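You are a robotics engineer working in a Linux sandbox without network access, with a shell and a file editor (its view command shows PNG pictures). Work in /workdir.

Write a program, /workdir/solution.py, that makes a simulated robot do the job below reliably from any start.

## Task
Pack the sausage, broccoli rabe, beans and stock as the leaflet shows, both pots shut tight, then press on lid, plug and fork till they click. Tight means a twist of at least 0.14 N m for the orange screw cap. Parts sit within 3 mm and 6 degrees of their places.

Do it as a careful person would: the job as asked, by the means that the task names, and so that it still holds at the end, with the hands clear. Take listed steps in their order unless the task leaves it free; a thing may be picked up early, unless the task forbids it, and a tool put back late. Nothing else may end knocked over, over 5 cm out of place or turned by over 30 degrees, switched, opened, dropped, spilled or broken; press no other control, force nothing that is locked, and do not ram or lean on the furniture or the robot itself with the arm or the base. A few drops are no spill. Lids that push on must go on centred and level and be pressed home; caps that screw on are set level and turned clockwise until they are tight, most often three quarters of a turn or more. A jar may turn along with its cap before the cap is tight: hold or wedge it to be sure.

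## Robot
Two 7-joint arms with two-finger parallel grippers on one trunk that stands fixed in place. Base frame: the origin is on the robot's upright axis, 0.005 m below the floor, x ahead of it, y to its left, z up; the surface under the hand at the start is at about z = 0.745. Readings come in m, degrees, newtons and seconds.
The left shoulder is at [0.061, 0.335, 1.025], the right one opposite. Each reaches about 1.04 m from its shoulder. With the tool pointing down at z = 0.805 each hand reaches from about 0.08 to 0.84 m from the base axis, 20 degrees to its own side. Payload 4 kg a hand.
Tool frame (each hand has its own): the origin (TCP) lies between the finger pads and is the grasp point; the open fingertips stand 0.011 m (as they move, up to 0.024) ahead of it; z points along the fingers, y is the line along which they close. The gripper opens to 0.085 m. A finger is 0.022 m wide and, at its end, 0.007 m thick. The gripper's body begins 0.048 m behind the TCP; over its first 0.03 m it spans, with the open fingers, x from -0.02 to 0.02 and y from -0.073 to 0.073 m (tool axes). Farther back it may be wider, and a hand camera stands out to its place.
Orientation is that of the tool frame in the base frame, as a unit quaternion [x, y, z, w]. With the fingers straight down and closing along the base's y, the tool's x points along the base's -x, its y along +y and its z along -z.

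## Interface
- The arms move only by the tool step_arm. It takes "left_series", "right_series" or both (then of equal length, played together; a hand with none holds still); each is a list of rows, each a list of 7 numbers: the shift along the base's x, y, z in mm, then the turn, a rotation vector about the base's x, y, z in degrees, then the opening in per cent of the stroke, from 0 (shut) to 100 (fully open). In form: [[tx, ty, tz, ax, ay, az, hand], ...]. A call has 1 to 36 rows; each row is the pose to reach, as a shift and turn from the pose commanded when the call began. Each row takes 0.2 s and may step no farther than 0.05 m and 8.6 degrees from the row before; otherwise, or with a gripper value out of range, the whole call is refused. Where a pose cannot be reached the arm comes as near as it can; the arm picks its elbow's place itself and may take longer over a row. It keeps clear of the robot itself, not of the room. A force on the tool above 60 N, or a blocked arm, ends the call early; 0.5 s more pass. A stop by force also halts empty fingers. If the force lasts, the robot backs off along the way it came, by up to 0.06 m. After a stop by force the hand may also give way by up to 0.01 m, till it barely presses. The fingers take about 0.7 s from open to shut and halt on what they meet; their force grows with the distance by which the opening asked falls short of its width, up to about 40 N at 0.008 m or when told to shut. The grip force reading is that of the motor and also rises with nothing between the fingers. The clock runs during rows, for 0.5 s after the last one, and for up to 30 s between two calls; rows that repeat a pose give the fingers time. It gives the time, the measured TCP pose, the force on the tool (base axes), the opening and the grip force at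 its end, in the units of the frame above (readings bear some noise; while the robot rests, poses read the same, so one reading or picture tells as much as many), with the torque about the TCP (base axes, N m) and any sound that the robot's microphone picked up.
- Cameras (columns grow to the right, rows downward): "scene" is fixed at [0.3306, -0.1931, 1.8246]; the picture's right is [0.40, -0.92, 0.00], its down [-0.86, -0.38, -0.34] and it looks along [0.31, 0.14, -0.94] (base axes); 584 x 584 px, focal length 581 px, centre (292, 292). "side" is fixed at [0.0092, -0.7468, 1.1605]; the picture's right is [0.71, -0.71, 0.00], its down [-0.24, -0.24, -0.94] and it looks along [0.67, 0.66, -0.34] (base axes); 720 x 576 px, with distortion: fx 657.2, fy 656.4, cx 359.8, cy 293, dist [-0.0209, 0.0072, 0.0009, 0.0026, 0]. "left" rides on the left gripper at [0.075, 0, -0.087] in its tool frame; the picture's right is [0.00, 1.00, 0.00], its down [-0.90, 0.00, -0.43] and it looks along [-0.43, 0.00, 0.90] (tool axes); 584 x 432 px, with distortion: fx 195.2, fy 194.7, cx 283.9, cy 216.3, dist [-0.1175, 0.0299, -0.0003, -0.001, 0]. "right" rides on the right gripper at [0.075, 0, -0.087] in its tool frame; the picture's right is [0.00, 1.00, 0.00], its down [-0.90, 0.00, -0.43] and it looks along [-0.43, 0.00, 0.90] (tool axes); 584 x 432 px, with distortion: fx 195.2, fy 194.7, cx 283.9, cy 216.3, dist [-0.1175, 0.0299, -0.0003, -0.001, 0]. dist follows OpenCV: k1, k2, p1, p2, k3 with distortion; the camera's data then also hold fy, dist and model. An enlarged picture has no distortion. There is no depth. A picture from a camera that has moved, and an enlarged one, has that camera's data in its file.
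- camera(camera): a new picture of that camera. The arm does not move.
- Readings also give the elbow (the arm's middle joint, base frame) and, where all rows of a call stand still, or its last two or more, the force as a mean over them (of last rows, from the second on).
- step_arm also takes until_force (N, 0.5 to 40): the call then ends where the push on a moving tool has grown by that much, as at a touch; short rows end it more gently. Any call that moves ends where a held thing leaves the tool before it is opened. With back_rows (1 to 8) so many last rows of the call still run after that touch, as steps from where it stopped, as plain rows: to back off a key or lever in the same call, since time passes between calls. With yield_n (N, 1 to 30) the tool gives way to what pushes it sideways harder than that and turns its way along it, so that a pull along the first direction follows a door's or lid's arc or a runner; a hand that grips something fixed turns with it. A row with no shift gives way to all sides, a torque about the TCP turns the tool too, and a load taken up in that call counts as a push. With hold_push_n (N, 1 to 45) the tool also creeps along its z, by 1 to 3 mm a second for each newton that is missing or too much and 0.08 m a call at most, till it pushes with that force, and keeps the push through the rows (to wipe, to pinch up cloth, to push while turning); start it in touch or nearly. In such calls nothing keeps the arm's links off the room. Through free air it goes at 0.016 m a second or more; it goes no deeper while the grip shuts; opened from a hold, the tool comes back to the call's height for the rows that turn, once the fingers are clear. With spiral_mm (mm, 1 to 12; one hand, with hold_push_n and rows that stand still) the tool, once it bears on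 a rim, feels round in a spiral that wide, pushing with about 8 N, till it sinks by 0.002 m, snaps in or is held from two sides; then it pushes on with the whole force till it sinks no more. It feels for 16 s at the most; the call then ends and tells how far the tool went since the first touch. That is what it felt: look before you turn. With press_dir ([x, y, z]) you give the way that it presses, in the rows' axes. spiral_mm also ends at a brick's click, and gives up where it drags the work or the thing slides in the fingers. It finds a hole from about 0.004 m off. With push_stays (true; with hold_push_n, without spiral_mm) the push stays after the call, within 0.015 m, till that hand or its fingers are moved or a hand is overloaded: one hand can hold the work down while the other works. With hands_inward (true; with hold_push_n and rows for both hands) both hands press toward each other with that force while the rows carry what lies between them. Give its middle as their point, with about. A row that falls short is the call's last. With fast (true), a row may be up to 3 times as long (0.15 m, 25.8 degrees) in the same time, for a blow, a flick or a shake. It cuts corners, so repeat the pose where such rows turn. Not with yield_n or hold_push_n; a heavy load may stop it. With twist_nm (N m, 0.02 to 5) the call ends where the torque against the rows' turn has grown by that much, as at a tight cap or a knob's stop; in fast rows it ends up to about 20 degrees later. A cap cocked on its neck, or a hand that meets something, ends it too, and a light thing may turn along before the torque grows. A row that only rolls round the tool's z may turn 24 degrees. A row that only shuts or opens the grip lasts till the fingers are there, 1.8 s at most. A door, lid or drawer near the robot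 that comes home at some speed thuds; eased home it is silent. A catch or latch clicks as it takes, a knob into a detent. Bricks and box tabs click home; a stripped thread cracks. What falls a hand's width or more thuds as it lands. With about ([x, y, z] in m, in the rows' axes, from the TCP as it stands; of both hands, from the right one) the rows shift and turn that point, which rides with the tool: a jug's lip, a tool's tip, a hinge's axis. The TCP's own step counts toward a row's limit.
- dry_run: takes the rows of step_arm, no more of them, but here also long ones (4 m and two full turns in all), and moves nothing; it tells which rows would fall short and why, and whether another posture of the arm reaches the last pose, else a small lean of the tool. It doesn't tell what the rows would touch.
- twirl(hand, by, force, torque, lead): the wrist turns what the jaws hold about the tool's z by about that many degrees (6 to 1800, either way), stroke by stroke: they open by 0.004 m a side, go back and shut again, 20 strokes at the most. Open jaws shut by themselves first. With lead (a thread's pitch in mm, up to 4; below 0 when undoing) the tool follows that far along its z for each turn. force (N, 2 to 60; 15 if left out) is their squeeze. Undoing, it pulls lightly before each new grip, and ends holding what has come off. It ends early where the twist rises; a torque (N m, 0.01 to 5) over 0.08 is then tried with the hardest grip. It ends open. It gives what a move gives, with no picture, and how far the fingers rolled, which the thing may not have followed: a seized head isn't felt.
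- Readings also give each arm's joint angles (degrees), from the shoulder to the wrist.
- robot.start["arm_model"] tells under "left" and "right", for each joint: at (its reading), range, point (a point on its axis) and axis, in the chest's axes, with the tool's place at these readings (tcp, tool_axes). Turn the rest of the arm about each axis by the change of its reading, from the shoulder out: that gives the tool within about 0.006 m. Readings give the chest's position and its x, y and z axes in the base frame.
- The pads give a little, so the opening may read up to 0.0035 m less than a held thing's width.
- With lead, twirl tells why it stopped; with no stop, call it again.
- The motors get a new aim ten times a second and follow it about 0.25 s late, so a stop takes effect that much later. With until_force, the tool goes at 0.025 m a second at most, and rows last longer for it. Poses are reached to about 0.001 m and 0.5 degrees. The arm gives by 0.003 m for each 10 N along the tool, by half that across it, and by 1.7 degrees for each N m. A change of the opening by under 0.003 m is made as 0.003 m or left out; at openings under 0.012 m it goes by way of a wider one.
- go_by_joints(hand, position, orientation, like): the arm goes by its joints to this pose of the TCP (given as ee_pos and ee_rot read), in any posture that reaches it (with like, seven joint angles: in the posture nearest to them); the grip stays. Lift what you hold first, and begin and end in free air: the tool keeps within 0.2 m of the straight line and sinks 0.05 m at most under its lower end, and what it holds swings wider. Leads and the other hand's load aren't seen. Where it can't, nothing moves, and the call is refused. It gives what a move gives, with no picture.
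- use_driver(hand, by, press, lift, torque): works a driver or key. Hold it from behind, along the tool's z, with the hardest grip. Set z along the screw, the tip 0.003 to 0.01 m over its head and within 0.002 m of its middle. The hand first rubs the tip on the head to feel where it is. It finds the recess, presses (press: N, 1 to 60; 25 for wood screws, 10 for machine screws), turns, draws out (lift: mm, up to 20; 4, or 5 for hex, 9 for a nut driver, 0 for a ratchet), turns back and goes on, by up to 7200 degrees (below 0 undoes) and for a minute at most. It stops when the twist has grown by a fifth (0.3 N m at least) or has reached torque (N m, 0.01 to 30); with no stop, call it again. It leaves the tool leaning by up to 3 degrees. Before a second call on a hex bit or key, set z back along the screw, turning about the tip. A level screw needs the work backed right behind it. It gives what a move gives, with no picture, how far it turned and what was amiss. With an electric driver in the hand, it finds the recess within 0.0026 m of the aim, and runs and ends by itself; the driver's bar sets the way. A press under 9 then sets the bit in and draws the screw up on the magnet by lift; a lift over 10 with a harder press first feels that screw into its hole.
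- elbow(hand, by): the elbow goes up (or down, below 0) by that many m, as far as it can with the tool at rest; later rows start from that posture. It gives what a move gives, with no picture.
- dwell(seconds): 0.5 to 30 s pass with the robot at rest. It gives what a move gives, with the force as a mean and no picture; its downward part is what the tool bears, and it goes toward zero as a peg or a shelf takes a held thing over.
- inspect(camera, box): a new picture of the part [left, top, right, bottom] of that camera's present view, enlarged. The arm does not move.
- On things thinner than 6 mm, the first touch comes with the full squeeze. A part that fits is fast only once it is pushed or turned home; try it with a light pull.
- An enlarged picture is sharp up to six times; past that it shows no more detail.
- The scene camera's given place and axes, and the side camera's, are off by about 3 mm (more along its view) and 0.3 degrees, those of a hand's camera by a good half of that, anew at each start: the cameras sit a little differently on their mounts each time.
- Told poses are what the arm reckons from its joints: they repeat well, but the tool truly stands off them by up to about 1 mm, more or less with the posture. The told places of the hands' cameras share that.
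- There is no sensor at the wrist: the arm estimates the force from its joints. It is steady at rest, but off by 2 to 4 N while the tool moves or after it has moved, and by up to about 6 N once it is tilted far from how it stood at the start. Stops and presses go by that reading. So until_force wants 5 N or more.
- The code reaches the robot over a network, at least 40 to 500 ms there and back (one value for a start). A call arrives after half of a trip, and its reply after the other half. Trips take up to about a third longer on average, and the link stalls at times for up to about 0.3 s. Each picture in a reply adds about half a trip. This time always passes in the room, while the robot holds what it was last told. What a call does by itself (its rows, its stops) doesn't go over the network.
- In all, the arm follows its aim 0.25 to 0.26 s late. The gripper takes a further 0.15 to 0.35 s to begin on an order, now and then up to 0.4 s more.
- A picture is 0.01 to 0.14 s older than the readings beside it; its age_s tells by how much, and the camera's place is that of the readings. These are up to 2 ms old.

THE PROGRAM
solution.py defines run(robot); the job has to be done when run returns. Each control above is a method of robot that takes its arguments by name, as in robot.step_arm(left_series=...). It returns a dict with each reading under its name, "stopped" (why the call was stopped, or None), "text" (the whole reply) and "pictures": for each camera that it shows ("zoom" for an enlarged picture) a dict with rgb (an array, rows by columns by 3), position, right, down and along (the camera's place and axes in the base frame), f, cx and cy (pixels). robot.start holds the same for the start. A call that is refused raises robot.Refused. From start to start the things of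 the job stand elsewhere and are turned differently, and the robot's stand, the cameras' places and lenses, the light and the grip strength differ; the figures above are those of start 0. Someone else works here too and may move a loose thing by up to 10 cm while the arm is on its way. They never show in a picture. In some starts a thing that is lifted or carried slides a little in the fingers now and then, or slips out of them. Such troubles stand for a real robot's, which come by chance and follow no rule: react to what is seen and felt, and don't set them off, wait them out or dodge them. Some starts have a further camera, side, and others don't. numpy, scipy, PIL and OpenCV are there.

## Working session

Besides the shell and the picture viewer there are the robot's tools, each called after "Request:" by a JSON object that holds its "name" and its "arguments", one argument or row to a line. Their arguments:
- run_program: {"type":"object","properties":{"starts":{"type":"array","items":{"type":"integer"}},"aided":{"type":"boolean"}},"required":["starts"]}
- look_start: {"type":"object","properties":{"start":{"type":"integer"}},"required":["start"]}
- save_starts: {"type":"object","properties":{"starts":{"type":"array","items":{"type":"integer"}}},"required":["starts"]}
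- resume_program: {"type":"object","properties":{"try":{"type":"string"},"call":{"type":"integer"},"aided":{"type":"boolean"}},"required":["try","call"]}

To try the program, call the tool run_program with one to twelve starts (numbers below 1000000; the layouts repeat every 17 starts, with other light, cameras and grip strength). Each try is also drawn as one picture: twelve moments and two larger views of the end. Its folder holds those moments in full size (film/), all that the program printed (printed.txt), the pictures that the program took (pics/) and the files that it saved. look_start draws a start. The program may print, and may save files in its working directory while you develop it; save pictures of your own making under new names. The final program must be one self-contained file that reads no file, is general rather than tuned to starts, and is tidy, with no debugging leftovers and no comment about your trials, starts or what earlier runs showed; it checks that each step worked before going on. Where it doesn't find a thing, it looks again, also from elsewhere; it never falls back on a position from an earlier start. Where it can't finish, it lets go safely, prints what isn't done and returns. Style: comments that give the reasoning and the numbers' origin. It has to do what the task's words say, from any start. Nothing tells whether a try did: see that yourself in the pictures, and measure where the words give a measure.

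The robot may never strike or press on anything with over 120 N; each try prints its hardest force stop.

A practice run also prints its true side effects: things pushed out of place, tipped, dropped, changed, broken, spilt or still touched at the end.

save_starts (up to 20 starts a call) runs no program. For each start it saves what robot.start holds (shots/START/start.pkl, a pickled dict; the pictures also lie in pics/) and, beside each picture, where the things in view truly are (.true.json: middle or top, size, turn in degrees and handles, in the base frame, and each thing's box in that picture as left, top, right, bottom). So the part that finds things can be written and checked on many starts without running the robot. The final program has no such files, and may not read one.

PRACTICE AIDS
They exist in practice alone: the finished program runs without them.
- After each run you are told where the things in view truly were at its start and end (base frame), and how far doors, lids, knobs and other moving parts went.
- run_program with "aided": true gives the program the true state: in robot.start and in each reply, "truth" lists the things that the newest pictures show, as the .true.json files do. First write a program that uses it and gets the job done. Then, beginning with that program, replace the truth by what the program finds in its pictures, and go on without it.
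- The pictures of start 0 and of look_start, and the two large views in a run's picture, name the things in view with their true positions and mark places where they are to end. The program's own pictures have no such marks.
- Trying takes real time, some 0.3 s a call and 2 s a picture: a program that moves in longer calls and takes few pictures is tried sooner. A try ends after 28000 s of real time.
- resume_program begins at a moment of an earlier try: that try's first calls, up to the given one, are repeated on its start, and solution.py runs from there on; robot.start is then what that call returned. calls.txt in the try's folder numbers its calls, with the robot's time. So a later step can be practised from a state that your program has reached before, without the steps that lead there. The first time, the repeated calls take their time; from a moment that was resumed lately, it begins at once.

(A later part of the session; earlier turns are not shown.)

Request:
{"name": "run_program", "arguments": {
  "starts": [0,2,3,5,6,7,9,10,13,14],
  "aided": true
}}

```text
start 0: the program ran to its end; ended at 1229 s after 505 calls; force stops 0; side effects: none; picture: runs/028_start0/film.png
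truly, at the start (base frame, m): supper box middle [0.692, -0.08, 0.773], turned -100.0 degrees; divider middle [0.549, 0.041, 0.773], turned -12.0 degrees; divider middle [0.588, 0.033, 0.773], turned -12.0 degrees; browned sausage middle [0.505, -0.4, 0.758], turned 122.0 degrees; broccoli rabe bundle middle [0.789, -0.318, 0.763], turned -110.0 degrees; browned sausage middle [0.48, -0.261, 0.758], turned -158.0 degrees; broccoli rabe bundle middle [0.576, -0.307, 0.771], turned -67.0 degrees; browned sausage middle [0.76, -0.256, 0.77], turned 173.0 degrees; broccoli rabe bundle middle [0.764, -0.436, 0.764], turned 152.0 degrees; white bean pot middle [0.534, -0.101, 0.763], turned -109.0 degrees; chicken stock pot middle [0.49, -0.181, 0.767], turned -43.0 degrees; green pot lid middle [0.497, -0.307, 0.753], turned -100.0 degrees; orange screw cap middle [0.45, -0.377, 0.753], turned -98.0 degrees; box lid middle [0.778, 0.177, 0.762], turned -10.0 degrees; vent plug middle [0.489, 0.036, 0.755], turned -122.0 degrees; travel fork middle [0.555, 0.33, 0.752], turned -86.0 degrees
truly, at the end (base frame, m): supper box middle [0.724, -0.107, 0.773], turned -101.0 degrees; divider middle [0.68, -0.065, 0.76], turned -101.0 degrees; divider middle [0.714, -0.16, 0.772], turned 79.0 degrees; browned sausage middle [0.505, -0.4, 0.758], turned 122.0 degrees; broccoli rabe bundle middle [0.79, -0.319, 0.759], turned -113.0 degrees; browned sausage middle [0.48, -0.261, 0.758], turned -158.0 degrees; broccoli rabe bundle middle [0.576, -0.314, 0.771], turned -68.0 degrees; browned sausage middle [0.76, -0.264, 0.77], turned 173.0 degrees; broccoli rabe bundle middle [0.764, -0.437, 0.764], turned 152.0 degrees; white bean pot middle [0.534, -0.101, 0.763], turned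 -109.0 degrees; chicken stock pot middle [0.49, -0.181, 0.767], turned -43.0 degrees; green pot lid middle [0.497, -0.307, 0.753], turned -100.0 degrees; orange screw cap middle [0.45, -0.377, 0.753], turned -98.0 degrees; box lid middle [0.778, 0.177, 0.762], turned -10.0 degrees; vent plug middle [0.489, 0.036, 0.755], turned -122.0 degrees; travel fork middle [0.555, 0.33, 0.752], turned -86.0 degrees
Not done: sausage, sausage, sausage, broccoli rabe, broccoli rabe, broccoli rabe, bean pot, stock pot, green lid, orange cap, box lid, plug, fork

start 2: the program ran to its end; ended at 520 s after 233 calls; force stops 0; side effects: none; picture: runs/028_start2/film.png
truly, at the start (base frame, m): supper box middle [0.558, 0.132, 0.769], turned -83.0 degrees; divider middle [0.369, 0.15, 0.769], turned 17.0 degrees; divider middle [0.407, 0.161, 0.769], turned 17.0 degrees; browned sausage middle [0.57, -0.097, 0.766], turned -71.0 degrees; broccoli rabe bundle middle [0.626, -0.215, 0.767], turned 145.0 degrees; browned sausage middle [0.651, -0.059, 0.766], turned 103.0 degrees; broccoli rabe bundle middle [0.407, -0.286, 0.755], turned 139.0 degrees; browned sausage middle [0.755, -0.106, 0.762], turned 31.0 degrees; broccoli rabe bundle middle [0.471, -0.078, 0.755], turned 6.0 degrees; white bean pot middle [0.343, -0.072, 0.759], turned 155.0 degrees; chicken stock pot middle [0.418, 0.008, 0.763], turned -87.0 degrees; green pot lid middle [0.406, -0.159, 0.749], turned -113.0 degrees; orange screw cap middle [0.433, -0.241, 0.749], turned -65.0 degrees; box lid middle [0.498, 0.385, 0.758], turned 14.0 degrees; vent plug middle [0.321, 0.323, 0.751], turned -130.0 degrees; travel fork middle [0.284, 0.416, 0.748], turned 116.0 degrees
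truly, at the end (base frame, m): supper box middle [0.556, 0.133, 0.769], turned -83.0 degrees; divider middle [0.555, 0.147, 0.768], turned 97.0 degrees; divider middle [0.563, 0.08, 0.768], turned 97.0 degrees; browned sausage middle [0.57, -0.097, 0.766], turned -71.0 degrees; broccoli rabe bundle middle [0.626, -0.215, 0.767], turned 145.0 degrees; browned sausage middle [0.651, -0.059, 0.766], turned 103.0 degrees; broccoli rabe bundle middle [0.407, -0.286, 0.755], turned 139.0 degrees; browned sausage middle [0.755, -0.106, 0.762], turned 31.0 degrees; broccoli rabe bundle middle [0.471, -0.078, 0.755], turned 6.0 degrees; white bean pot middle [0.343, -0.072, 0.759], turned 155.0 degrees; chicken stock pot middle [0.418, 0.008, 0.763], turned -87.0 degrees; green pot lid middle [0.406, -0.159, 0.749], turned -113.0 degrees; orange screw cap middle [0.433, -0.241, 0.749], turned -65.0 degrees; box lid middle [0.498, 0.385, 0.758], turned 14.0 degrees; vent plug middle [0.321, 0.323, 0.751], turned -130.0 degrees; travel fork middle [0.284, 0.416, 0.748], turned 116.0 degrees
Not done: sausage, sausage, sausage, broccoli rabe, broccoli rabe, broccoli rabe, bean pot, stock pot, green lid, orange cap, box lid, plug, fork

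start 3: the program ran to its end; ended at 432 s after 217 calls; force stops 0; side effects: none; picture: runs/028_start3/film.png
truly, at the start (base frame, m): supper box middle [0.607, 0.002, 0.773], turned -94.0 degrees; divider middle [0.419, 0.044, 0.773], turned -9.0 degrees; divider middle [0.459, 0.038, 0.773], turned -9.0 degrees; browned sausage middle [0.405, -0.342, 0.758], turned 127.0 degrees; broccoli rabe bundle middle [0.406, -0.199, 0.763], turned 54.0 degrees; browned sausage middle [0.545, -0.193, 0.77], turned 150.0 degrees; broccoli rabe bundle middle [0.707, -0.29, 0.759], turned -146.0 degrees; browned sausage middle [0.627, -0.255, 0.77], turned -90.0 degrees; broccoli rabe bundle middle [0.485, -0.291, 0.771], turned -90.0 degrees; white bean pot middle [0.35, -0.102, 0.763], turned 7.0 degrees; chicken stock pot middle [0.458, -0.101, 0.767], turned 158.0 degrees; green pot lid middle [0.361, -0.183, 0.753], turned -110.0 degrees; orange screw cap middle [0.391, -0.382, 0.753], turned -115.0 degrees; box lid middle [0.557, 0.281, 0.762], turned 89.0 degrees; vent plug middle [0.38, 0.38, 0.755], turned 131.0 degrees; travel fork middle [0.387, 0.281, 0.752], turned 80.0 degrees
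truly, at the end (base frame, m): supper box middle [0.607, 0.002, 0.773], turned -94.0 degrees; divider middle [0.469, 0.007, 0.747], turned 165.0 degrees; divider middle [0.608, 0.017, 0.772], turned 86.0 degrees; browned sausage middle [0.405, -0.342, 0.758], turned 127.0 degrees; broccoli rabe bundle middle [0.406, -0.199, 0.763], turned 54.0 degrees; browned sausage middle [0.545, -0.193, 0.77], turned 150.0 degrees; broccoli rabe bundle middle [0.707, -0.29, 0.759], turned -146.0 degrees; browned sausage middle [0.627, -0.255, 0.77], turned -90.0 degrees; broccoli rabe bundle middle [0.485, -0.291, 0.771], turned -90.0 degrees; white bean pot middle [0.35, -0.102, 0.763], turned 7.0 degrees; chicken stock pot middle [0.457, -0.103, 0.767], turned 158.0 degrees; green pot lid middle [0.361, -0.183, 0.753], turned -110.0 degrees; orange screw cap middle [0.391, -0.382, 0.753], turned -115.0 degrees; box lid middle [0.557, 0.281, 0.762], turned 89.0 degrees; vent plug middle [0.38, 0.38, 0.755], turned 131.0 degrees; travel fork middle [0.387, 0.281, 0.752], turned 80.0 degrees
Not done: sausage, sausage, sausage, broccoli rabe, broccoli rabe, broccoli rabe, bean pot, stock pot, green lid, orange cap, box lid, plug, fork

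start 5: the program ran to its end; ended at 405 s after 173 calls; force stops 0; side effects: none; picture: runs/028_start5/film.png
truly, at the start (base frame, m): supper box middle [0.711, 0.108, 0.759], turned -82.0 degrees; divider middle [0.536, 0.086, 0.759], turned -6.0 degrees; divider middle [0.576, 0.081, 0.759], turned -6.0 degrees; browned sausage middle [0.744, -0.259, 0.756], turned 141.0 degrees; broccoli rabe bundle middle [0.493, -0.12, 0.745], turned 143.0 degrees; browned sausage middle [0.913, -0.228, 0.75], turned 154.0 degrees; broccoli rabe bundle middle [0.566, -0.333, 0.745], turned -104.0 degrees; browned sausage middle [0.759, -0.121, 0.756], turned 111.0 degrees; broccoli rabe bundle middle [0.612, -0.173, 0.745], turned 100.0 degrees; white bean pot middle [0.455, 0.134, 0.749], turned -96.0 degrees; chicken stock pot middle [0.545, -0.256, 0.753], turned -2.0 degrees; green pot lid middle [0.608, -0.102, 0.739], turned -180.0 degrees; orange screw cap middle [0.645, -0.245, 0.739], turned 106.0 degrees; box lid middle [0.639, 0.397, 0.748], turned 180.0 degrees; vent plug middle [0.409, 0.387, 0.741], turned 59.0 degrees; travel fork middle [0.466, 0.352, 0.738], turned -87.0 degrees
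truly, at the end (base frame, m): supper box middle [0.712, 0.109, 0.759], turned -82.0 degrees; divider middle [0.72, 0.057, 0.758], turned -82.0 degrees; divider middle [0.594, 0.064, 0.746], turned -7.0 degrees; browned sausage middle [0.744, -0.259, 0.756], turned 141.0 degrees; broccoli rabe bundle middle [0.493, -0.12, 0.745], turned 143.0 degrees; browned sausage middle [0.913, -0.228, 0.75], turned 154.0 degrees; broccoli rabe bundle middle [0.566, -0.333, 0.745], turned -104.0 degrees; browned sausage middle [0.759, -0.121, 0.756], turned 111.0 degrees; broccoli rabe bundle middle [0.612, -0.173, 0.745], turned 100.0 degrees; white bean pot middle [0.455, 0.134, 0.749], turned -96.0 degrees; chicken stock pot middle [0.545, -0.256, 0.753], turned -2.0 degrees; green pot lid middle [0.608, -0.102, 0.739], turned -180.0 degrees; orange screw cap middle [0.645, -0.245, 0.739], turned 106.0 degrees; box lid middle [0.639, 0.397, 0.748], turned 180.0 degrees; vent plug middle [0.409, 0.387, 0.741], turned 59.0 degrees; travel fork middle [0.466, 0.352, 0.738], turned -87.0 degrees
Not done: sausage, sausage, sausage, broccoli rabe, broccoli rabe, broccoli rabe, bean pot, stock pot, green lid, orange cap, box lid, plug, fork

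start 6: the program ran to its end; ended at 544 s after 302 calls; force stops 1, the hardest at 60 N; side effects: none; picture: runs/028_start6/film.png
truly, at the start (base frame, m): supper box middle [0.573, 0.218, 0.77], turned -70.0 degrees; divider middle [0.37, 0.197, 0.77], turned 15.0 degrees; divider middle [0.408, 0.207, 0.77], turned 15.0 degrees; browned sausage middle [0.518, -0.197, 0.754], turned 125.0 degrees; broccoli rabe bundle middle [0.488, -0.121, 0.756], turned 151.0 degrees; browned sausage middle [0.58, -0.108, 0.766], turned -118.0 degrees; broccoli rabe bundle middle [0.388, -0.079, 0.756], turned 11.0 degrees; browned sausage middle [0.766, -0.066, 0.754], turned -103.0 degrees; broccoli rabe bundle middle [0.615, -0.195, 0.768], turned 19.0 degrees; white bean pot middle [0.448, 0.076, 0.76], turned 174.0 degrees; chicken stock pot middle [0.386, 0.003, 0.764], turned -76.0 degrees; green pot lid middle [0.375, -0.161, 0.749], turned 60.0 degrees; orange screw cap middle [0.476, -0.22, 0.749], turned -78.0 degrees; box lid middle [0.45, 0.481, 0.759], turned 18.0 degrees; vent plug middle [0.286, 0.243, 0.751], turned 115.0 degrees; travel fork middle [0.272, 0.409, 0.748], turned 105.0 degrees
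truly, at the end (base frame, m): supper box middle [0.574, 0.218, 0.77], turned -70.0 degrees; divider middle [0.569, 0.232, 0.769], turned 110.0 degrees; divider middle [0.674, 0.549, 0.744], turned -127.0 degrees; browned sausage middle [0.518, -0.197, 0.754], turned 125.0 degrees; broccoli rabe bundle middle [0.488, -0.121, 0.756], turned 151.0 degrees; browned sausage middle [0.58, -0.108, 0.766], turned -118.0 degrees; broccoli rabe bundle middle [0.388, -0.079, 0.756], turned 11.0 degrees; browned sausage middle [0.766, -0.066, 0.754], turned -103.0 degrees; broccoli rabe bundle middle [0.615, -0.195, 0.768], turned 19.0 degrees; white bean pot middle [0.448, 0.076, 0.76], turned 174.0 degrees; chicken stock pot middle [0.386, 0.003, 0.764], turned -76.0 degrees; green pot lid middle [0.375, -0.161, 0.749], turned 60.0 degrees; orange screw cap middle [0.476, -0.22, 0.749], turned -78.0 degrees; box lid middle [0.45, 0.481, 0.759], turned 18.0 degrees; vent plug middle [0.286, 0.243, 0.751], turned 115.0 degrees; travel fork middle [0.272, 0.409, 0.748], turned 105.0 degrees
Not done: sausage, sausage, sausage, broccoli rabe, broccoli rabe, broccoli rabe, bean pot, stock pot, green lid, orange cap, box lid, plug, fork

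start 7: the program ran to its end; ended at 250 s after 154 calls; force stops 0; side effects: none; picture: runs/028_start7/film.png
truly, at the start (base frame, m): supper box middle [0.664, 0.083, 0.768], turned -96.0 degrees; divider middle [0.471, 0.076, 0.768], turned 9.0 degrees; divider middle [0.511, 0.082, 0.768], turned 9.0 degrees; browned sausage middle [0.552, -0.162, 0.765], turned 79.0 degrees; broccoli rabe bundle middle [0.657, -0.23, 0.766], turned 72.0 degrees; browned sausage middle [0.64, -0.13, 0.765], turned -163.0 degrees; broccoli rabe bundle middle [0.367, -0.281, 0.754], turned 30.0 degrees; browned sausage middle [0.723, -0.223, 0.765], turned 82.0 degrees; broccoli rabe bundle middle [0.789, -0.261, 0.754], turned 177.0 degrees; white bean pot middle [0.472, -0.07, 0.758], turned 2.0 degrees; chicken stock pot middle [0.391, -0.157, 0.762], turned -109.0 degrees; green pot lid middle [0.472, -0.162, 0.748], turned -96.0 degrees; orange screw cap middle [0.393, -0.324, 0.748], turned -138.0 degrees; box lid middle [0.658, 0.323, 0.757], turned -6.0 degrees; vent plug middle [0.404, 0.013, 0.75], turned 159.0 degrees; travel fork middle [0.566, 0.466, 0.747], turned 1.0 degrees
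truly, at the end (base frame, m): supper box middle [0.664, 0.082, 0.768], turned -96.0 degrees; divider middle [0.5, 0.077, 0.759], turned 9.0 degrees; divider middle [0.665, 0.097, 0.767], turned 84.0 degrees; browned sausage middle [0.552, -0.162, 0.765], turned 79.0 degrees; broccoli rabe bundle middle [0.657, -0.23, 0.766], turned 72.0 degrees; browned sausage middle [0.64, -0.13, 0.765], turned -163.0 degrees; broccoli rabe bundle middle [0.367, -0.281, 0.754], turned 30.0 degrees; browned sausage middle [0.723, -0.223, 0.765], turned 82.0 degrees; broccoli rabe bundle middle [0.789, -0.261, 0.754], turned 177.0 degrees; white bean pot middle [0.472, -0.07, 0.758], turned 2.0 degrees; chicken stock pot middle [0.391, -0.157, 0.762], turned -109.0 degrees; green pot lid middle [0.472, -0.162, 0.748], turned -96.0 degrees; orange screw cap middle [0.393, -0.324, 0.748], turned -138.0 degrees; box lid middle [0.658, 0.323, 0.757], turned -6.0 degrees; vent plug middle [0.404, 0.013, 0.75], turned 159.0 degrees; travel fork middle [0.566, 0.466, 0.747], turned 1.0 degrees
Not done: sausage, sausage, sausage, broccoli rabe, broccoli rabe, broccoli rabe, bean pot, stock pot, green lid, orange cap, box lid, plug, fork

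start 9: the program ran to its end; ended at 352 s after 195 calls; force stops 0; side effects: none; picture: runs/028_start9/film.png
truly, at the start (base frame, m): supper box middle [0.579, 0.136, 0.763], turned -85.0 degrees; divider middle [0.36, 0.184, 0.763], turned 1.0 degrees; divider middle [0.4, 0.184, 0.763], turned 1.0 degrees; browned sausage middle [0.499, -0.127, 0.76], turned -117.0 degrees; broccoli rabe bundle middle [0.371, -0.101, 0.749], turned 158.0 degrees; browned sausage middle [0.599, -0.264, 0.755], turned -91.0 degrees; broccoli rabe bundle middle [0.412, -0.258, 0.749], turned 111.0 degrees; browned sausage middle [0.746, -0.191, 0.748], turned 59.0 degrees; broccoli rabe bundle middle [0.677, -0.054, 0.761], turned -66.0 degrees; white bean pot middle [0.421, 0.041, 0.753], turned 4.0 degrees; chicken stock pot middle [0.323, 0.022, 0.757], turned -16.0 degrees; green pot lid middle [0.396, -0.144, 0.743], turned 146.0 degrees; orange screw cap middle [0.354, -0.048, 0.743], turned 139.0 degrees; box lid middle [0.542, 0.4, 0.752], turned 8.0 degrees; vent plug middle [0.313, 0.152, 0.745], turned 24.0 degrees; travel fork middle [0.338, 0.416, 0.742], turned -76.0 degrees
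truly, at the end (base frame, m): supper box middle [0.579, 0.136, 0.763], turned -85.0 degrees; divider middle [0.585, 0.083, 0.762], turned 95.0 degrees; divider middle [0.578, 0.151, 0.762], turned -85.0 degrees; browned sausage middle [0.499, -0.127, 0.76], turned -117.0 degrees; broccoli rabe bundle middle [0.371, -0.101, 0.749], turned 158.0 degrees; browned sausage middle [0.599, -0.264, 0.755], turned -91.0 degrees; broccoli rabe bundle middle [0.412, -0.258, 0.749], turned 111.0 degrees; browned sausage middle [0.746, -0.191, 0.748], turned 59.0 degrees; broccoli rabe bundle middle [0.677, -0.054, 0.761], turned -66.0 degrees; white bean pot middle [0.421, 0.041, 0.753], turned 4.0 degrees; chicken stock pot middle [0.323, 0.022, 0.757], turned -16.0 degrees; green pot lid middle [0.396, -0.144, 0.743], turned 146.0 degrees; orange screw cap middle [0.354, -0.048, 0.743], turned 139.0 degrees; box lid middle [0.542, 0.4, 0.752], turned 8.0 degrees; vent plug middle [0.313, 0.152, 0.745], turned 24.0 degrees; travel fork middle [0.338, 0.416, 0.742], turned -76.0 degrees
Not done: sausage, sausage, sausage, broccoli rabe, broccoli rabe, broccoli rabe, bean pot, stock pot, green lid, orange cap, box lid, plug, fork

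start 10: the program ran to its end; ended at 506 s after 265 calls; force stops 0; side effects: none; picture: runs/028_start10/film.png
truly, at the start (base frame, m): supper box middle [0.772, 0.005, 0.77], turned 86.0 degrees; divider middle [0.568, 0.111, 0.77], turned -23.0 degrees; divider middle [0.604, 0.096, 0.77], turned -23.0 degrees; browned sausage middle [0.477, -0.151, 0.755], turned -122.0 degrees; broccoli rabe bundle middle [0.618, -0.28, 0.768], turned 156.0 degrees; browned sausage middle [0.695, -0.229, 0.767], turned -105.0 degrees; broccoli rabe bundle middle [0.727, -0.331, 0.768], turned 43.0 degrees; browned sausage middle [0.788, -0.247, 0.767], turned 71.0 degrees; broccoli rabe bundle middle [0.746, -0.403, 0.761], turned 69.0 degrees; white bean pot middle [0.577, -0.063, 0.76], turned -153.0 degrees; chicken stock pot middle [0.458, -0.258, 0.764], turned 64.0 degrees; green pot lid middle [0.5, -0.018, 0.75], turned 68.0 degrees; orange screw cap middle [0.549, -0.233, 0.75], turned -102.0 degrees; box lid middle [0.87, 0.272, 0.759], turned -14.0 degrees; vent plug middle [0.495, 0.07, 0.752], turned -127.0 degrees; travel fork middle [0.663, 0.333, 0.749], turned 147.0 degrees
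truly, at the end (base frame, m): supper box middle [0.86, 0.007, 0.77], turned 77.0 degrees; divider middle [0.858, -0.007, 0.769], turned -103.0 degrees; divider middle [0.872, 0.059, 0.769], turned 77.0 degrees; browned sausage middle [0.477, -0.151, 0.755], turned -122.0 degrees; broccoli rabe bundle middle [0.618, -0.28, 0.768], turned 156.0 degrees; browned sausage middle [0.695, -0.229, 0.767], turned -105.0 degrees; broccoli rabe bundle middle [0.727, -0.331, 0.768], turned 43.0 degrees; browned sausage middle [0.788, -0.247, 0.767], turned 71.0 degrees; broccoli rabe bundle middle [0.746, -0.403, 0.761], turned 69.0 degrees; white bean pot middle [0.577, -0.066, 0.76], turned -153.0 degrees; chicken stock pot middle [0.458, -0.258, 0.764], turned 64.0 degrees; green pot lid middle [0.5, -0.019, 0.75], turned 68.0 degrees; orange screw cap middle [0.549, -0.233, 0.75], turned -102.0 degrees; box lid middle [0.87, 0.272, 0.759], turned -14.0 degrees; vent plug middle [0.495, 0.07, 0.752], turned -127.0 degrees; travel fork middle [0.663, 0.333, 0.749], turned 147.0 degrees
Not done: sausage, sausage, sausage, broccoli rabe, broccoli rabe, broccoli rabe, bean pot, stock pot, green lid, orange cap, box lid, plug, fork

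start 13: the program ran to its end; ended at 226 s after 119 calls; force stops 0; side effects: none; picture: runs/028_start13/film.png
truly, at the start (base frame, m): supper box middle [0.725, 0.134, 0.76], turned -79.0 degrees; divider middle [0.538, 0.122, 0.76], turned 13.0 degrees; divider middle [0.577, 0.131, 0.76], turned 13.0 degrees; browned sausage middle [0.643, -0.294, 0.751], turned 29.0 degrees; broccoli rabe bundle middle [0.547, -0.314, 0.746], turned -139.0 degrees; browned sausage middle [0.807, -0.281, 0.751], turned 113.0 degrees; broccoli rabe bundle middle [0.81, -0.192, 0.758], turned 102.0 degrees; browned sausage middle [0.622, -0.093, 0.754], turned -142.0 degrees; broccoli rabe bundle middle [0.898, -0.124, 0.746], turned -57.0 degrees; white bean pot middle [0.502, -0.012, 0.75], turned 51.0 degrees; chicken stock pot middle [0.525, -0.101, 0.754], turned 72.0 degrees; green pot lid middle [0.553, -0.196, 0.739], turned -161.0 degrees; orange screw cap middle [0.584, -0.005, 0.739], turned 14.0 degrees; box lid middle [0.637, 0.356, 0.749], turned 11.0 degrees; vent plug middle [0.454, 0.418, 0.742], turned 30.0 degrees; travel fork middle [0.553, 0.499, 0.738], turned -157.0 degrees
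truly, at the end (base frame, m): supper box middle [0.725, 0.134, 0.76], turned -79.0 degrees; divider middle [0.525, 0.145, 0.761], turned 14.0 degrees; divider middle [0.548, 0.148, 0.758], turned 14.0 degrees; browned sausage middle [0.643, -0.294, 0.751], turned 29.0 degrees; broccoli rabe bundle middle [0.547, -0.314, 0.746], turned -139.0 degrees; browned sausage middle [0.807, -0.281, 0.751], turned 113.0 degrees; broccoli rabe bundle middle [0.81, -0.192, 0.758], turned 102.0 degrees; browned sausage middle [0.622, -0.093, 0.754], turned -142.0 degrees; broccoli rabe bundle middle [0.898, -0.124, 0.746], turned -57.0 degrees; white bean pot middle [0.502, -0.012, 0.75], turned 51.0 degrees; chicken stock pot middle [0.525, -0.101, 0.754], turned 72.0 degrees; green pot lid middle [0.553, -0.196, 0.739], turned -161.0 degrees; orange screw cap middle [0.584, -0.005, 0.739], turned 14.0 degrees; box lid middle [0.637, 0.356, 0.749], turned 11.0 degrees; vent plug middle [0.454, 0.418, 0.742], turned 30.0 degrees; travel fork middle [0.553, 0.499, 0.738], turned -157.0 degrees
Not done: sausage, sausage, sausage, broccoli rabe, broccoli rabe, broccoli rabe, bean pot, stock pot, green lid, orange cap, box lid, plug, fork

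start 14: the program ran to its end; ended at 451 s after 208 calls; force stops 0; side effects: none; picture: runs/028_start14/film.png
truly, at the start (base frame, m): supper box middle [0.741, -0.133, 0.767], turned -115.0 degrees; divider middle [0.563, -0.035, 0.767], turned -13.0 degrees; divider middle [0.602, -0.044, 0.767], turned -13.0 degrees; browned sausage middle [0.784, -0.409, 0.76], turned -14.0 degrees; broccoli rabe bundle middle [0.517, -0.426, 0.753], turned -146.0 degrees; browned sausage middle [0.515, -0.332, 0.752], turned 124.0 degrees; broccoli rabe bundle middle [0.413, -0.46, 0.753], turned 112.0 degrees; browned sausage middle [0.669, -0.49, 0.764], turned 18.0 degrees; broccoli rabe bundle middle [0.792, -0.539, 0.753], turned -44.0 degrees; white bean pot middle [0.544, -0.208, 0.757], turned -17.0 degrees; chicken stock pot middle [0.489, -0.137, 0.761], turned 166.0 degrees; green pot lid middle [0.496, -0.379, 0.747], turned -103.0 degrees; orange screw cap middle [0.413, -0.414, 0.747], turned -57.0 degrees; box lid middle [0.783, 0.149, 0.756], turned -10.0 degrees; vent plug middle [0.516, -0.014, 0.749], turned -17.0 degrees; travel fork middle [0.626, 0.277, 0.746], turned -118.0 degrees
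truly, at the end (base frame, m): supper box middle [0.741, -0.133, 0.767], turned -115.0 degrees; divider middle [0.635, 0.008, 0.752], turned -166.0 degrees; divider middle [0.718, -0.181, 0.766], turned 65.0 degrees; browned sausage middle [0.784, -0.409, 0.76], turned -14.0 degrees; broccoli rabe bundle middle [0.517, -0.426, 0.753], turned -146.0 degrees; browned sausage middle [0.515, -0.332, 0.752], turned 124.0 degrees; broccoli rabe bundle middle [0.413, -0.46, 0.753], turned 112.0 degrees; browned sausage middle [0.669, -0.49, 0.764], turned 18.0 degrees; broccoli rabe bundle middle [0.792, -0.539, 0.753], turned -44.0 degrees; white bean pot middle [0.544, -0.208, 0.757], turned -17.0 degrees; chicken stock pot middle [0.489, -0.137, 0.761], turned 166.0 degrees; green pot lid middle [0.496, -0.379, 0.747], turned -103.0 degrees; orange screw cap middle [0.413, -0.414, 0.747], turned -57.0 degrees; box lid middle [0.783, 0.149, 0.756], turned -10.0 degrees; vent plug middle [0.516, -0.014, 0.749], turned -17.0 degrees; travel fork middle [0.626, 0.277, 0.746], turned -118.0 degrees
Not done: sausage, sausage, sausage, broccoli rabe, broccoli rabe, broccoli rabe, bean pot, stock pot, green lid, orange cap, box lid, plug, fork
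```

```bash
cd /workdir/dev && python sum.py 028; cat lg.sh
```

```text
0 (L0) div/r3 [118 DROP 6] k E:DIV(z16 e1 t114/68) DIV/l19 HAND=0.1 div/r3 [274 DROP 13] k E:DIV(z15 e3 t93/90) DIV/l21 [352 jaws missed div] E:DIV(z15 e3 t84/90) DRAG E:DIV(z15 e3 t81/90) DRAG E:DIV(z14 e2 t90/90) DRAG E:DIV(z17 e5 t99/90) DRAG E:DIV(z14 e2 t85/90) SLIDE DRAG E:DIV(z15 e3 t91/90) DRAG E:DIV(z16 e3 t91/90) DRAG E:DIV(z15 e2 t85/90) DRAG E:DIV(z13 e2 t92/90) DRAG E:DIV(z17 e5 t102/90) DRAG E:DIV(z15 e3 t91/90) SLIDE DRAG E:DIV(z16 e3 t80/90) DRAG E:DIV(z14 e2 t98/90) DRAG E:DIV(z15 e3 t100/90) DRAG E:DIV(z14 e2 t89/90) SLIDE DRAG E:DIV(z16 e3 t100/90) DRAG E:DIV(z16 e4 t99/90) DRAG E:DIV(z17 e4 t100/90) DRAG E:DIV(z17 e4 t100/90) SLIDE DRAG E:DIV(z16 e4 t100/90) DRAG E:DIV(z13 e2 t88/90) DRAG [1218 SKIP] NOTDONE [1228 JUDGE 16 div sau bro sau bro sau bro bea sto gre ora box plu for]
2 (L2) div/l1 [126 DROP 6] k E:DIV(z15 e1 t47/47). DRAG E:DIV(z1 e2 t90/90) DRAG E:DIV(z0 e2 t90/90) DIV/l26 HAND [369 DROP 6] k E:DIV(z33 e1 t90/89) DIV/r9 HAND=0.2 NOTDONE [519 JUDGE 16 divid[0.9, 0.8, -0.0] y0 t180 sau bro sau bro sau bro bea sto gre ora box plu for]
3 (L3) div/r1 [110 DROP 11] k E:DIV(z17 e2 t90/90) DIV/r5 HAND=0.1 div/r1 [251 DROP 11] k E:DIV(z3 e1 t99/97) DRAG E:DIV(z2 e2 t93/97) DIV/r16 [370 jaws missed div] E:DIV(z-0 e1 t90/90) DRAG [391 fingertips can't get on top of div]++ [409 SKIP] NOTDONE [409 JUDGE 16 div divid[-0.1, -0.1, -0.0] y0 t180 sau bro sau bro sau bro bea sto gre ora box plu for]
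5 (L5) div/l3 [137 DROP 8] k E:DIV(z12 e1 t115/66). DRAG [224 nogrip div] E:DIV(z12 e1 t115/66) DRAG [253 nogrip div] E:DIV(z12 e1 t115/66) DRAG [281 nogrip div] E:DIV(z12 e1 t114/66) DRAG [309 nogrip div] E:DIV(z12 e1 t115/66) DRAG [336 nogrip div] E:DIV(z13 e1 t114/66) DRAG [363 nogrip div] E:DIV(z12 e1 t115/66) DRAG [390 nogrip div] [390 SKIP] NOTDONE [405 JUDGE 16 div sau bro sau bro sau bro bea sto gre ora box plu for]
6 (L6) div/l1 [99 DROP 6] k E:DIV(z-1 e0 t90/90). DRAG E:DIV(z-0 e1 t90/90) DIV/l50 > DIV/l17 [299 jaws missed div] E:DIV(z2 e3 t88/90) DIV/l17 [348 jaws missed div] E:DIV(z1 e2 t88/90) DIV/l17 [395 jaws missed div] E:DIV(z1 e2 t86/90) DIV/l17 [442 jaws missed div] E:DIV(z2 e3 t83/90) DIV/l17 (477 force) [490 jaws missed div] E:DIV(z0 e1 t90/90) DIV/l17 [537 jaws missed div] [537 SKIP] NOTDONE [544 JUDGE 16 div sau bro sau bro sau bro bea sto gre ora box plu for]
7 (L7) div/l2 [109 DROP 4] k E:div(z2 e2 t0/0). div/l2 (194 left the) [196 DROP 16] k E:DIV(z14 e2 t60/59) DRAG [227 fingertips can't get on top of div]++ [240 SKIP] NOTDONE [240 JUDGE 16 div sau bro sau bro sau bro bea sto gre ora box plu for]
9 (L9) div/l2 [107 DROP 17] k E:DIV(z14 e1 t87/90) DIV/l20 ? DIV/r19 HAND=0.1 div/l2 [245 DROP 15] k E:DIV(z40 e0 t100/79) DIV/l9 HAND=0.1 NOTDONE [352 JUDGE 16 sau bro sau bro sau bro bea sto gre ora box plu for]
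10 (L10) div/l6 [116 DROP 14] k E:DIV(z-1 e2 t90/90) DIV/l24 HAND [220 box lost] > (230 reach) E:DIV(z10 e1 t117/66). DRAG E:DIV(z2 e1 t99/84) DIV/r25 HAND [428 DROP 6] k E:div(z32 e1 t23/24). NOTDONE [506 JUDGE 16 sau bro sau bro sau bro bea sto gre ora box plu for]
13 (L13) div/l3 [126 DROP 5] k E:div(z2 e4 t1/6) E:DIV(z24 e1 t114/67) DRAG E:div(z21 e18 t2/7) div/l14 ? DRAG [208 fingertips can't get on top of div]++ [218 SKIP] NOTDONE [218 JUDGE 16 div div sau bro sau bro sau bro bea sto gre ora box plu for]
14 (L14) div/r3 [121 DROP 16] k E:DIV(z13 e1 t91/91) DIV/r16 HAND=0.0 div/r5 [260 DROP 7] k E:DIV(z11 e1 t116/117) DRAG [291 nogrip div] E:DIV(z10 e1 t116/117) DRAG [320 nogrip div] E:DIV(z11 e1 t116/117) DRAG [348 nogrip div] E:DIV(z10 e1 t116/117) DRAG [378 nogrip div] E:DIV(z10 e1 t116/117) DRAG [406 nogrip div] E:DIV(z10 e1 t116/117) DRAG [435 nogrip div] [435 SKIP] NOTDONE [451 JUDGE 16 div divid[0.6, -0.2, -0.0] y0 t180 sau bro sau bro sau bro bea sto gre ora box plu for]
#!/bin/bash
# lg.sh RUN [from [to [fit]]]
awk -v a=${2:-0} -v b=${3:-99999} '$1>=a && $1<=b || $1!~/^[0-9]+$/' /workdir/runs/$1/log.txt | grep -v "survey\|elbow \[\|let_go\|fill$\|seat$\|line_up\|choose cpu\|recover$\|fit plug.*99/" | { [ -n "$4" ] && cat || grep -v "^ *[0-9]* *fit "; } | sed 's/, / /g; s/ yaw -\?0 / /; s/-\?\b0\.0\b/0/g; s/  */ /g' | cut -c1-140
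```

```bash
cd /workdir/dev && ./lg.sh 028_start6 195 350 fit | grep -v "rate\|span 16\|span 8"| head -70; ./lg.sh 028_start3 335 372 fit | grep -v "rate\|span 16\|span 8"; ./lg.sh 028_start0 320 353 fit | grep -v "rate\|span 16\|span 8"
```

```text
 196 examine DIVIDER [420.1 220.4 741.9]
 217 fit DIVIDER #123 2 span 4 sup 0.87 d [0 0 -0.4 0 0 0] err [-0.5 -0.3 0.4] yaw 4 tilt 90/90
 217 examine -> DIVIDER z -0.35 err [-0.5 -0.3 0.4] yaw 4 tilt 90/90
 227 pick ===== DIVIDER left cost 49.6 [-5.7 347.7 767.0 -43.2 -12.6 -73.7] [25.7 610.1 767.0 -39.0 -22.4 -60.1]
 243 fit DIVIDER #132 1 span 4 sup 0.95 d [-0.3 -0.8 -0.6 -0.5 -0.1 -0.1] err [-0.8 -1.1 -0.2] yaw 3 tilt 90/90
 251 lower -> True [0.1 0.1 -0.1 0 0 0] F [-1.0 -2.7 2.5] gap 58.4
 251 fit DIVIDER #136 1 span 4 sup 0.97 d [0.4 -0.7 -1.2 0.4 0 0.1] err [-0.5 -1.8 -0.5] yaw 4 tilt 90/90
 251 fit DIVIDER #136 2 span 4 sup 0.96 d [0 -0.1 -0.4 0.5 0 0] err [-0.8 -1.2 0.3] yaw 4 tilt 90/90
 253 lower -> True [0.2 0 -0.8 -0.1 0.2 -0.1] F [-0.7 -2.7 2.2] gap 58.4
 255 pick -> gap 46.1 F 36.7 cost 26.47 [-5.4 346.7 765.0 -57.2 -16.3 -74.1] drop 0
 255 set_down
 268 lower -> True [0.3 -0.1 1.1 0.1 -0.1 0] F [-0.8 -3.4 4.1] gap 46.1
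 271 pick ===== DIVIDER left cost 16.9 [24.8 615.7 765.7 0 0 -59.2] [-35.0 337.6 909.0 -36.9 -25.8 35.0]
 278 fit DIVIDER #149 1 span 4 sup 0.92 d [-0.4 0.2 0.3 0 0 -0.1] err [-0.2 -1.1 1.0] yaw 4 tilt 90/90
 284 lower -> True [-0.2 0 0.1 0 0.1 0.1] F [-1.6 -1.1 1.3] gap 72.3
 284 fit DIVIDER #153 1 span 4 sup 0.98 d [0.6 -0.3 -0.1 0 0 -0.1] err [0.4 -1.4 0.9] yaw 4 tilt 90/90
 284 fit DIVIDER #153 2 span 4 sup 0.94 d [0.1 0 -0.2 0 0 0] err [-0.1 -1.1 0.8] yaw 4 tilt 90/90
 285 lower -> True [-0.1 0 -0.5 0 0.1 0.1] F [-1.1 -0.3 1.1] gap 72.3
 299 PRINT Setback: the jaws missed the divider
 308 examine DIVIDER [672.9 548.9 742.8]
 316 examine -> DIVIDER z 2.11 err [0.5 -0.5 2.8] yaw 4 tilt 88/90
 316 pick ===== DIVIDER left cost 16.81 [24.7 611.5 765.7 0 0 -57.7] [-35.0 337.6 909.0 -36.9 -25.8 35.0]
 327 fit DIVIDER #176 1 span 4 sup 0.79 d [-0.4 -0.6 -0.5 -0.3 -0.1 0] err [0.2 -1.1 2.4] yaw 4 tilt 88/90
 333 lower -> True [0.1 -0.2 0 -0.1 -0.1 0.2] F [-1.7 -2.0 0.6] gap 72.0
 333 fit DIVIDER #180 1 span 4 sup 0.99 d [1.4 -0.7 -0.9 -0.3 -0.3 -0.2] err [1.5 -1.8 1.5] yaw 4 tilt 89/90
 333 fit DIVIDER #180 2 span 4 sup 0.81 d [0.2 0 -0.7 -0.2 -0.1 -0.1] err [0.4 -1.1 1.7] yaw 4 tilt 89/90
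 334 lower -> True [-0.3 -0.3 0.1 0.1 0.1 0.3] F [-1.0 -0.9 2.5] gap 72.0
 348 PRINT Setback: the jaws missed the divider
 348 fit DIVIDER #182 1 span 4 sup 0.81 d [-1.0 1.6 0.5 0 0 -0.1] err [-0.2 0.3 0.2] tilt 93/97
 354 lower -> True [-0.6 0.7 0 -0.1 0.3 0] F [0 1.8 0] gap 58.5
 354 fit DIVIDER #186 1 span 4 sup 0.97 d [-0.2 -0.5 0.2 -0.4 0 0.1] err [-0.4 -0.2 0.4] tilt 93/97
 354 fit DIVIDER #186 2 span 4 sup 0.89 d [0 0.2 0.1 -0.2 0.2 0] err [-0.2 0.5 0.3] tilt 94/97
 355 lower -> True [-0.6 0.4 0 0.1 0.2 0.2] F [0.8 -0.6 0.2] gap 58.5
 370 PRINT Setback: the jaws missed the divider
 328 fit DIVIDER #163 1 span 4 sup 0.76 d [-0.1 0.4 0.2 0.1 -0.2 0] err [0.8 1.2 2.6] yaw -45 tilt 93/90
 335 lower -> True [-0.5 -0.2 -0.7 -0.1 0.4 0] F [-0.8 0.4 -0.5] gap 54.3
 335 fit DIVIDER #167 1 span 4 sup 0.7 d [0.5 0.5 -1.2 0.1 0 0.1] err [1.4 1.7 1.5] yaw -45 tilt 93/90
 335 fit DIVIDER #167 2 span 4 sup 0.73 d [0.1 -0.2 -0.5 -0.2 -0.2 -0.1] err [1.0 1.0 2.1] yaw -45 tilt 93/90
 337 lower -> True [0 0 -0.4 0.3 0 0] F [-0.4 0.5 -0.3] gap 54.3
 352 PRINT Setback: the jaws missed the divider
```

```bash
cd /workdir/dev && for r in 5:253 7:227 13:170 14:320 0:380 3:391; do s=${r%:*}; t=${r#*:}; echo -n "028_start$s $(awk -v t=$t '$1<=t' ../runs/028_start$s/log.txt | grep -i 'fit divider #[0-9]* 2' | tail -1 | sed 's/.*#\([0-9]*\).*/\1/') "; done > /tmp/a; cat /tmp/a; python show.py $(cat /tmp/a); cat show.py
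```

```text
028_start5 119 028_start7 140 028_start13 88 028_start14 160 028_start0 188 028_start3 207 from rf import *
ims=[]
for a in sys.argv[1:]:
    if 'start' in a: R=Run(a);continue
    n=int(a.strip('r'));n=max(k for k in R.E if k<=n);v=R.view(n);r=v.r
    im=draw(S,v,S.DIVIDED_BOX if r['kind']=='box' and r['screens'] else K[r['kind']],r['pose']) if r and 'r' not in a and r['kind'] in K else v.picture['rgb'].copy()
    if r: im[cv2.morphologyEx(v.covered,cv2.MORPH_GRADIENT,np.ones((3,3),np.uint8))>0]=(255,0,255)
    cv2.putText(im,str(n),(5,20),0,.7,(255,255,0),2);ims.append(im)
mont(ims,2 if len(ims) in(2,4) else min(3,len(ims)),400 if len(ims)<3 else 300)
```

View /tmp/s.png

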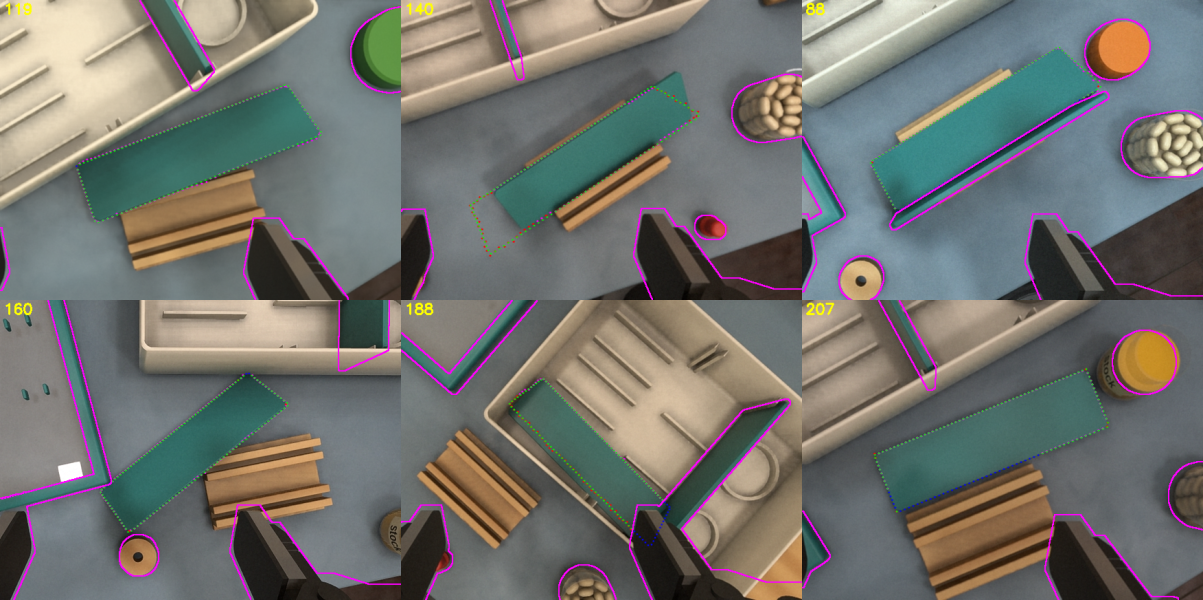

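```bash
cd /workdir/dev && ./lg.sh 028_start0 352 520 | head -50; echo; ./lg.sh 028_start2 200 330 | head -30; echo; ./lg.sh 028_start10 195 240; grep -n "step_arm" ../runs/028_start0/log.txt | head -12; cat spy.py | head -40
```

```text
 352 PRINT Setback: the jaws missed the divider
 364 examine DIVIDER [652.9 -36.0 760.1]
 377 examine -> DIVIDER z 14.93 err [0.4 0.8 2.4] yaw -25 tilt 84/90
 377 drag
 402 lower -> False [0.5 0.4 8.1 0.1 -0.1 0.1] F [0.6 -2.0 0.4] gap 0
 407 examine DIVIDER [666.0 -54.3 760.4]
 415 examine -> DIVIDER z 15.06 err [0.4 1.0 2.5] yaw 85 tilt 81/90
 415 drag
 438 lower -> False [-0.5 -0.4 7.8 -0.1 0 -0.1] F [-0.1 -0.6 1.0] gap 0
 443 examine DIVIDER [655.5 -42.8 760.5]
 450 examine -> DIVIDER z 13.85 err [0.5 1.3 1.3] yaw -21 tilt 90/90
 450 drag
 472 lower -> False [0.3 0 9.2 0.1 0.1 0.1] F [0.7 -0.6 1.1] gap 0
 476 examine DIVIDER [668.9 -44.7 759.3]
 483 examine -> DIVIDER z 16.78 err [1.3 1.3 4.2] yaw -30 tilt 99/90
 483 drag
 504 lower -> False [0 0.2 6.3 0.1 -0.1 0] F [0.8 -0.5 1.0] gap 0
 509 examine DIVIDER [680.2 -47.3 762.2]
 517 examine -> DIVIDER z 14.13 err [0.2 1.7 1.6] yaw -33 tilt 85/90
 517 slide_box

 228 lower -> False [0.4 0.6 3.5 0.3 0 0] F [-0.4 2.5 -1.2] gap 0
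 233 examine DIVIDER [422.7 168.8 756.7]
 259 examine -> DIVIDER z 1.32 err [1.0 -1.1 1.9] yaw 2 tilt 90/90
 259 drag
 280 lower -> False [0.1 -0.4 7.9 -0.5 0.2 0] F [-0.2 -0.5 1.2] gap 0
 286 examine DIVIDER [420.9 167.7 742.9]
 295 examine -> DIVIDER z 0.07 err [-0.4 -1.3 0.7] yaw 4 tilt 90/90
 295 pick ===== DIVIDER left cost 25.84 [-14.0 357.8 767.1 -27.7 -11.6 112.8] [-25.4 448.0 909.7 -50.7 12.5 12.7]
 318 lower -> True [-0.4 0.5 -0.3 0.1 0 -0.1] F [1.0 -0.5 1.0] gap 64.5
 320 lower -> True [-0.3 0.5 0.1 0.1 0.4 0] F [1.2 -0.4 1.2] gap 64.5
 323 pick -> gap 45.9 F 35.9 cost 24.48 [-13.7 356.4 767.3 -27.7 -11.2 112.6] drop 146.73
 323 hand_over

 220 PRINT Setback: the box is not where it was seen
 221 set_down
 230 #127 step_arm ['right hand out of reach approached as far as the arm can: row 4 (row 4: joint 4 6 at its end (1 is at the shoulder); sh
 230 lower -> False [-50.7 -45.8 54.7 0.2 -0.2 0] F [0 -0.3 -0.6] gap 4.1
# ---- development wrapper
import pickle as _pk, time as _time, traceback as _tb, builtins as _bi
_log=open('log.txt','w')
def LOG(*a): _bi.print('%5.0f'%_Spy.t,*[np.round(x,1).tolist() if isinstance(x,np.ndarray) else round(float(x),2) if isinstance(x,(float,np.floating)) else x for x in a],file=_log,flush=True)
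class _Spy:
    t=0;truth=None;me=None
    def __init__(s,r): s.r=r;s.start=r.start;s.Refused=r.Refused;s.n=0;s.last=r.start;s.f=open('spy.pkl','wb');_Spy.me=s;s.tag=''
    def __getattr__(s,name):
        def call(**k):
            try: o=getattr(s.r,name)(**k)
            except s.r.Refused as e: LOG('REFUSED',name,str(e)[:200]);raise
            s.n+=1
            if 'left_ee_pos' in o:
                s.last=o;_Spy.t=o['time_s']
                x=[l.split('; the commanded')[0] for l in o['text'].split('\n') if not l.startswith(('left_','right_','chest','time_s','stops so')) and 'joints allow' not in l and 'as much as was asked' not in l and l]
                if x: LOG('   #%d'%s.n,name,x)
            _pk.dump(dict(n=s.n,name=name,tag=s.tag,args=k,text=o['text'],truth=o.get('truth'),pics={c:{a:b for a,b in p.items() if a!='rgb'} for c,p in (o.get('pictures') or {}).items()},reading={a:b for a,b in s.last.items() if a.startswith(('left_','right_','time'))}),s.f);s.f.flush()
            if o.get('truth') and o.get('pictures'): _Spy.truth=o['truth']
            return o
        return call
_run=run
def run(robot):
    try: _run(_Spy(robot))
    except Exception: LOG('CRASH',_tb.format_exc())
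    LOG('cpu',_time.process_time())
```

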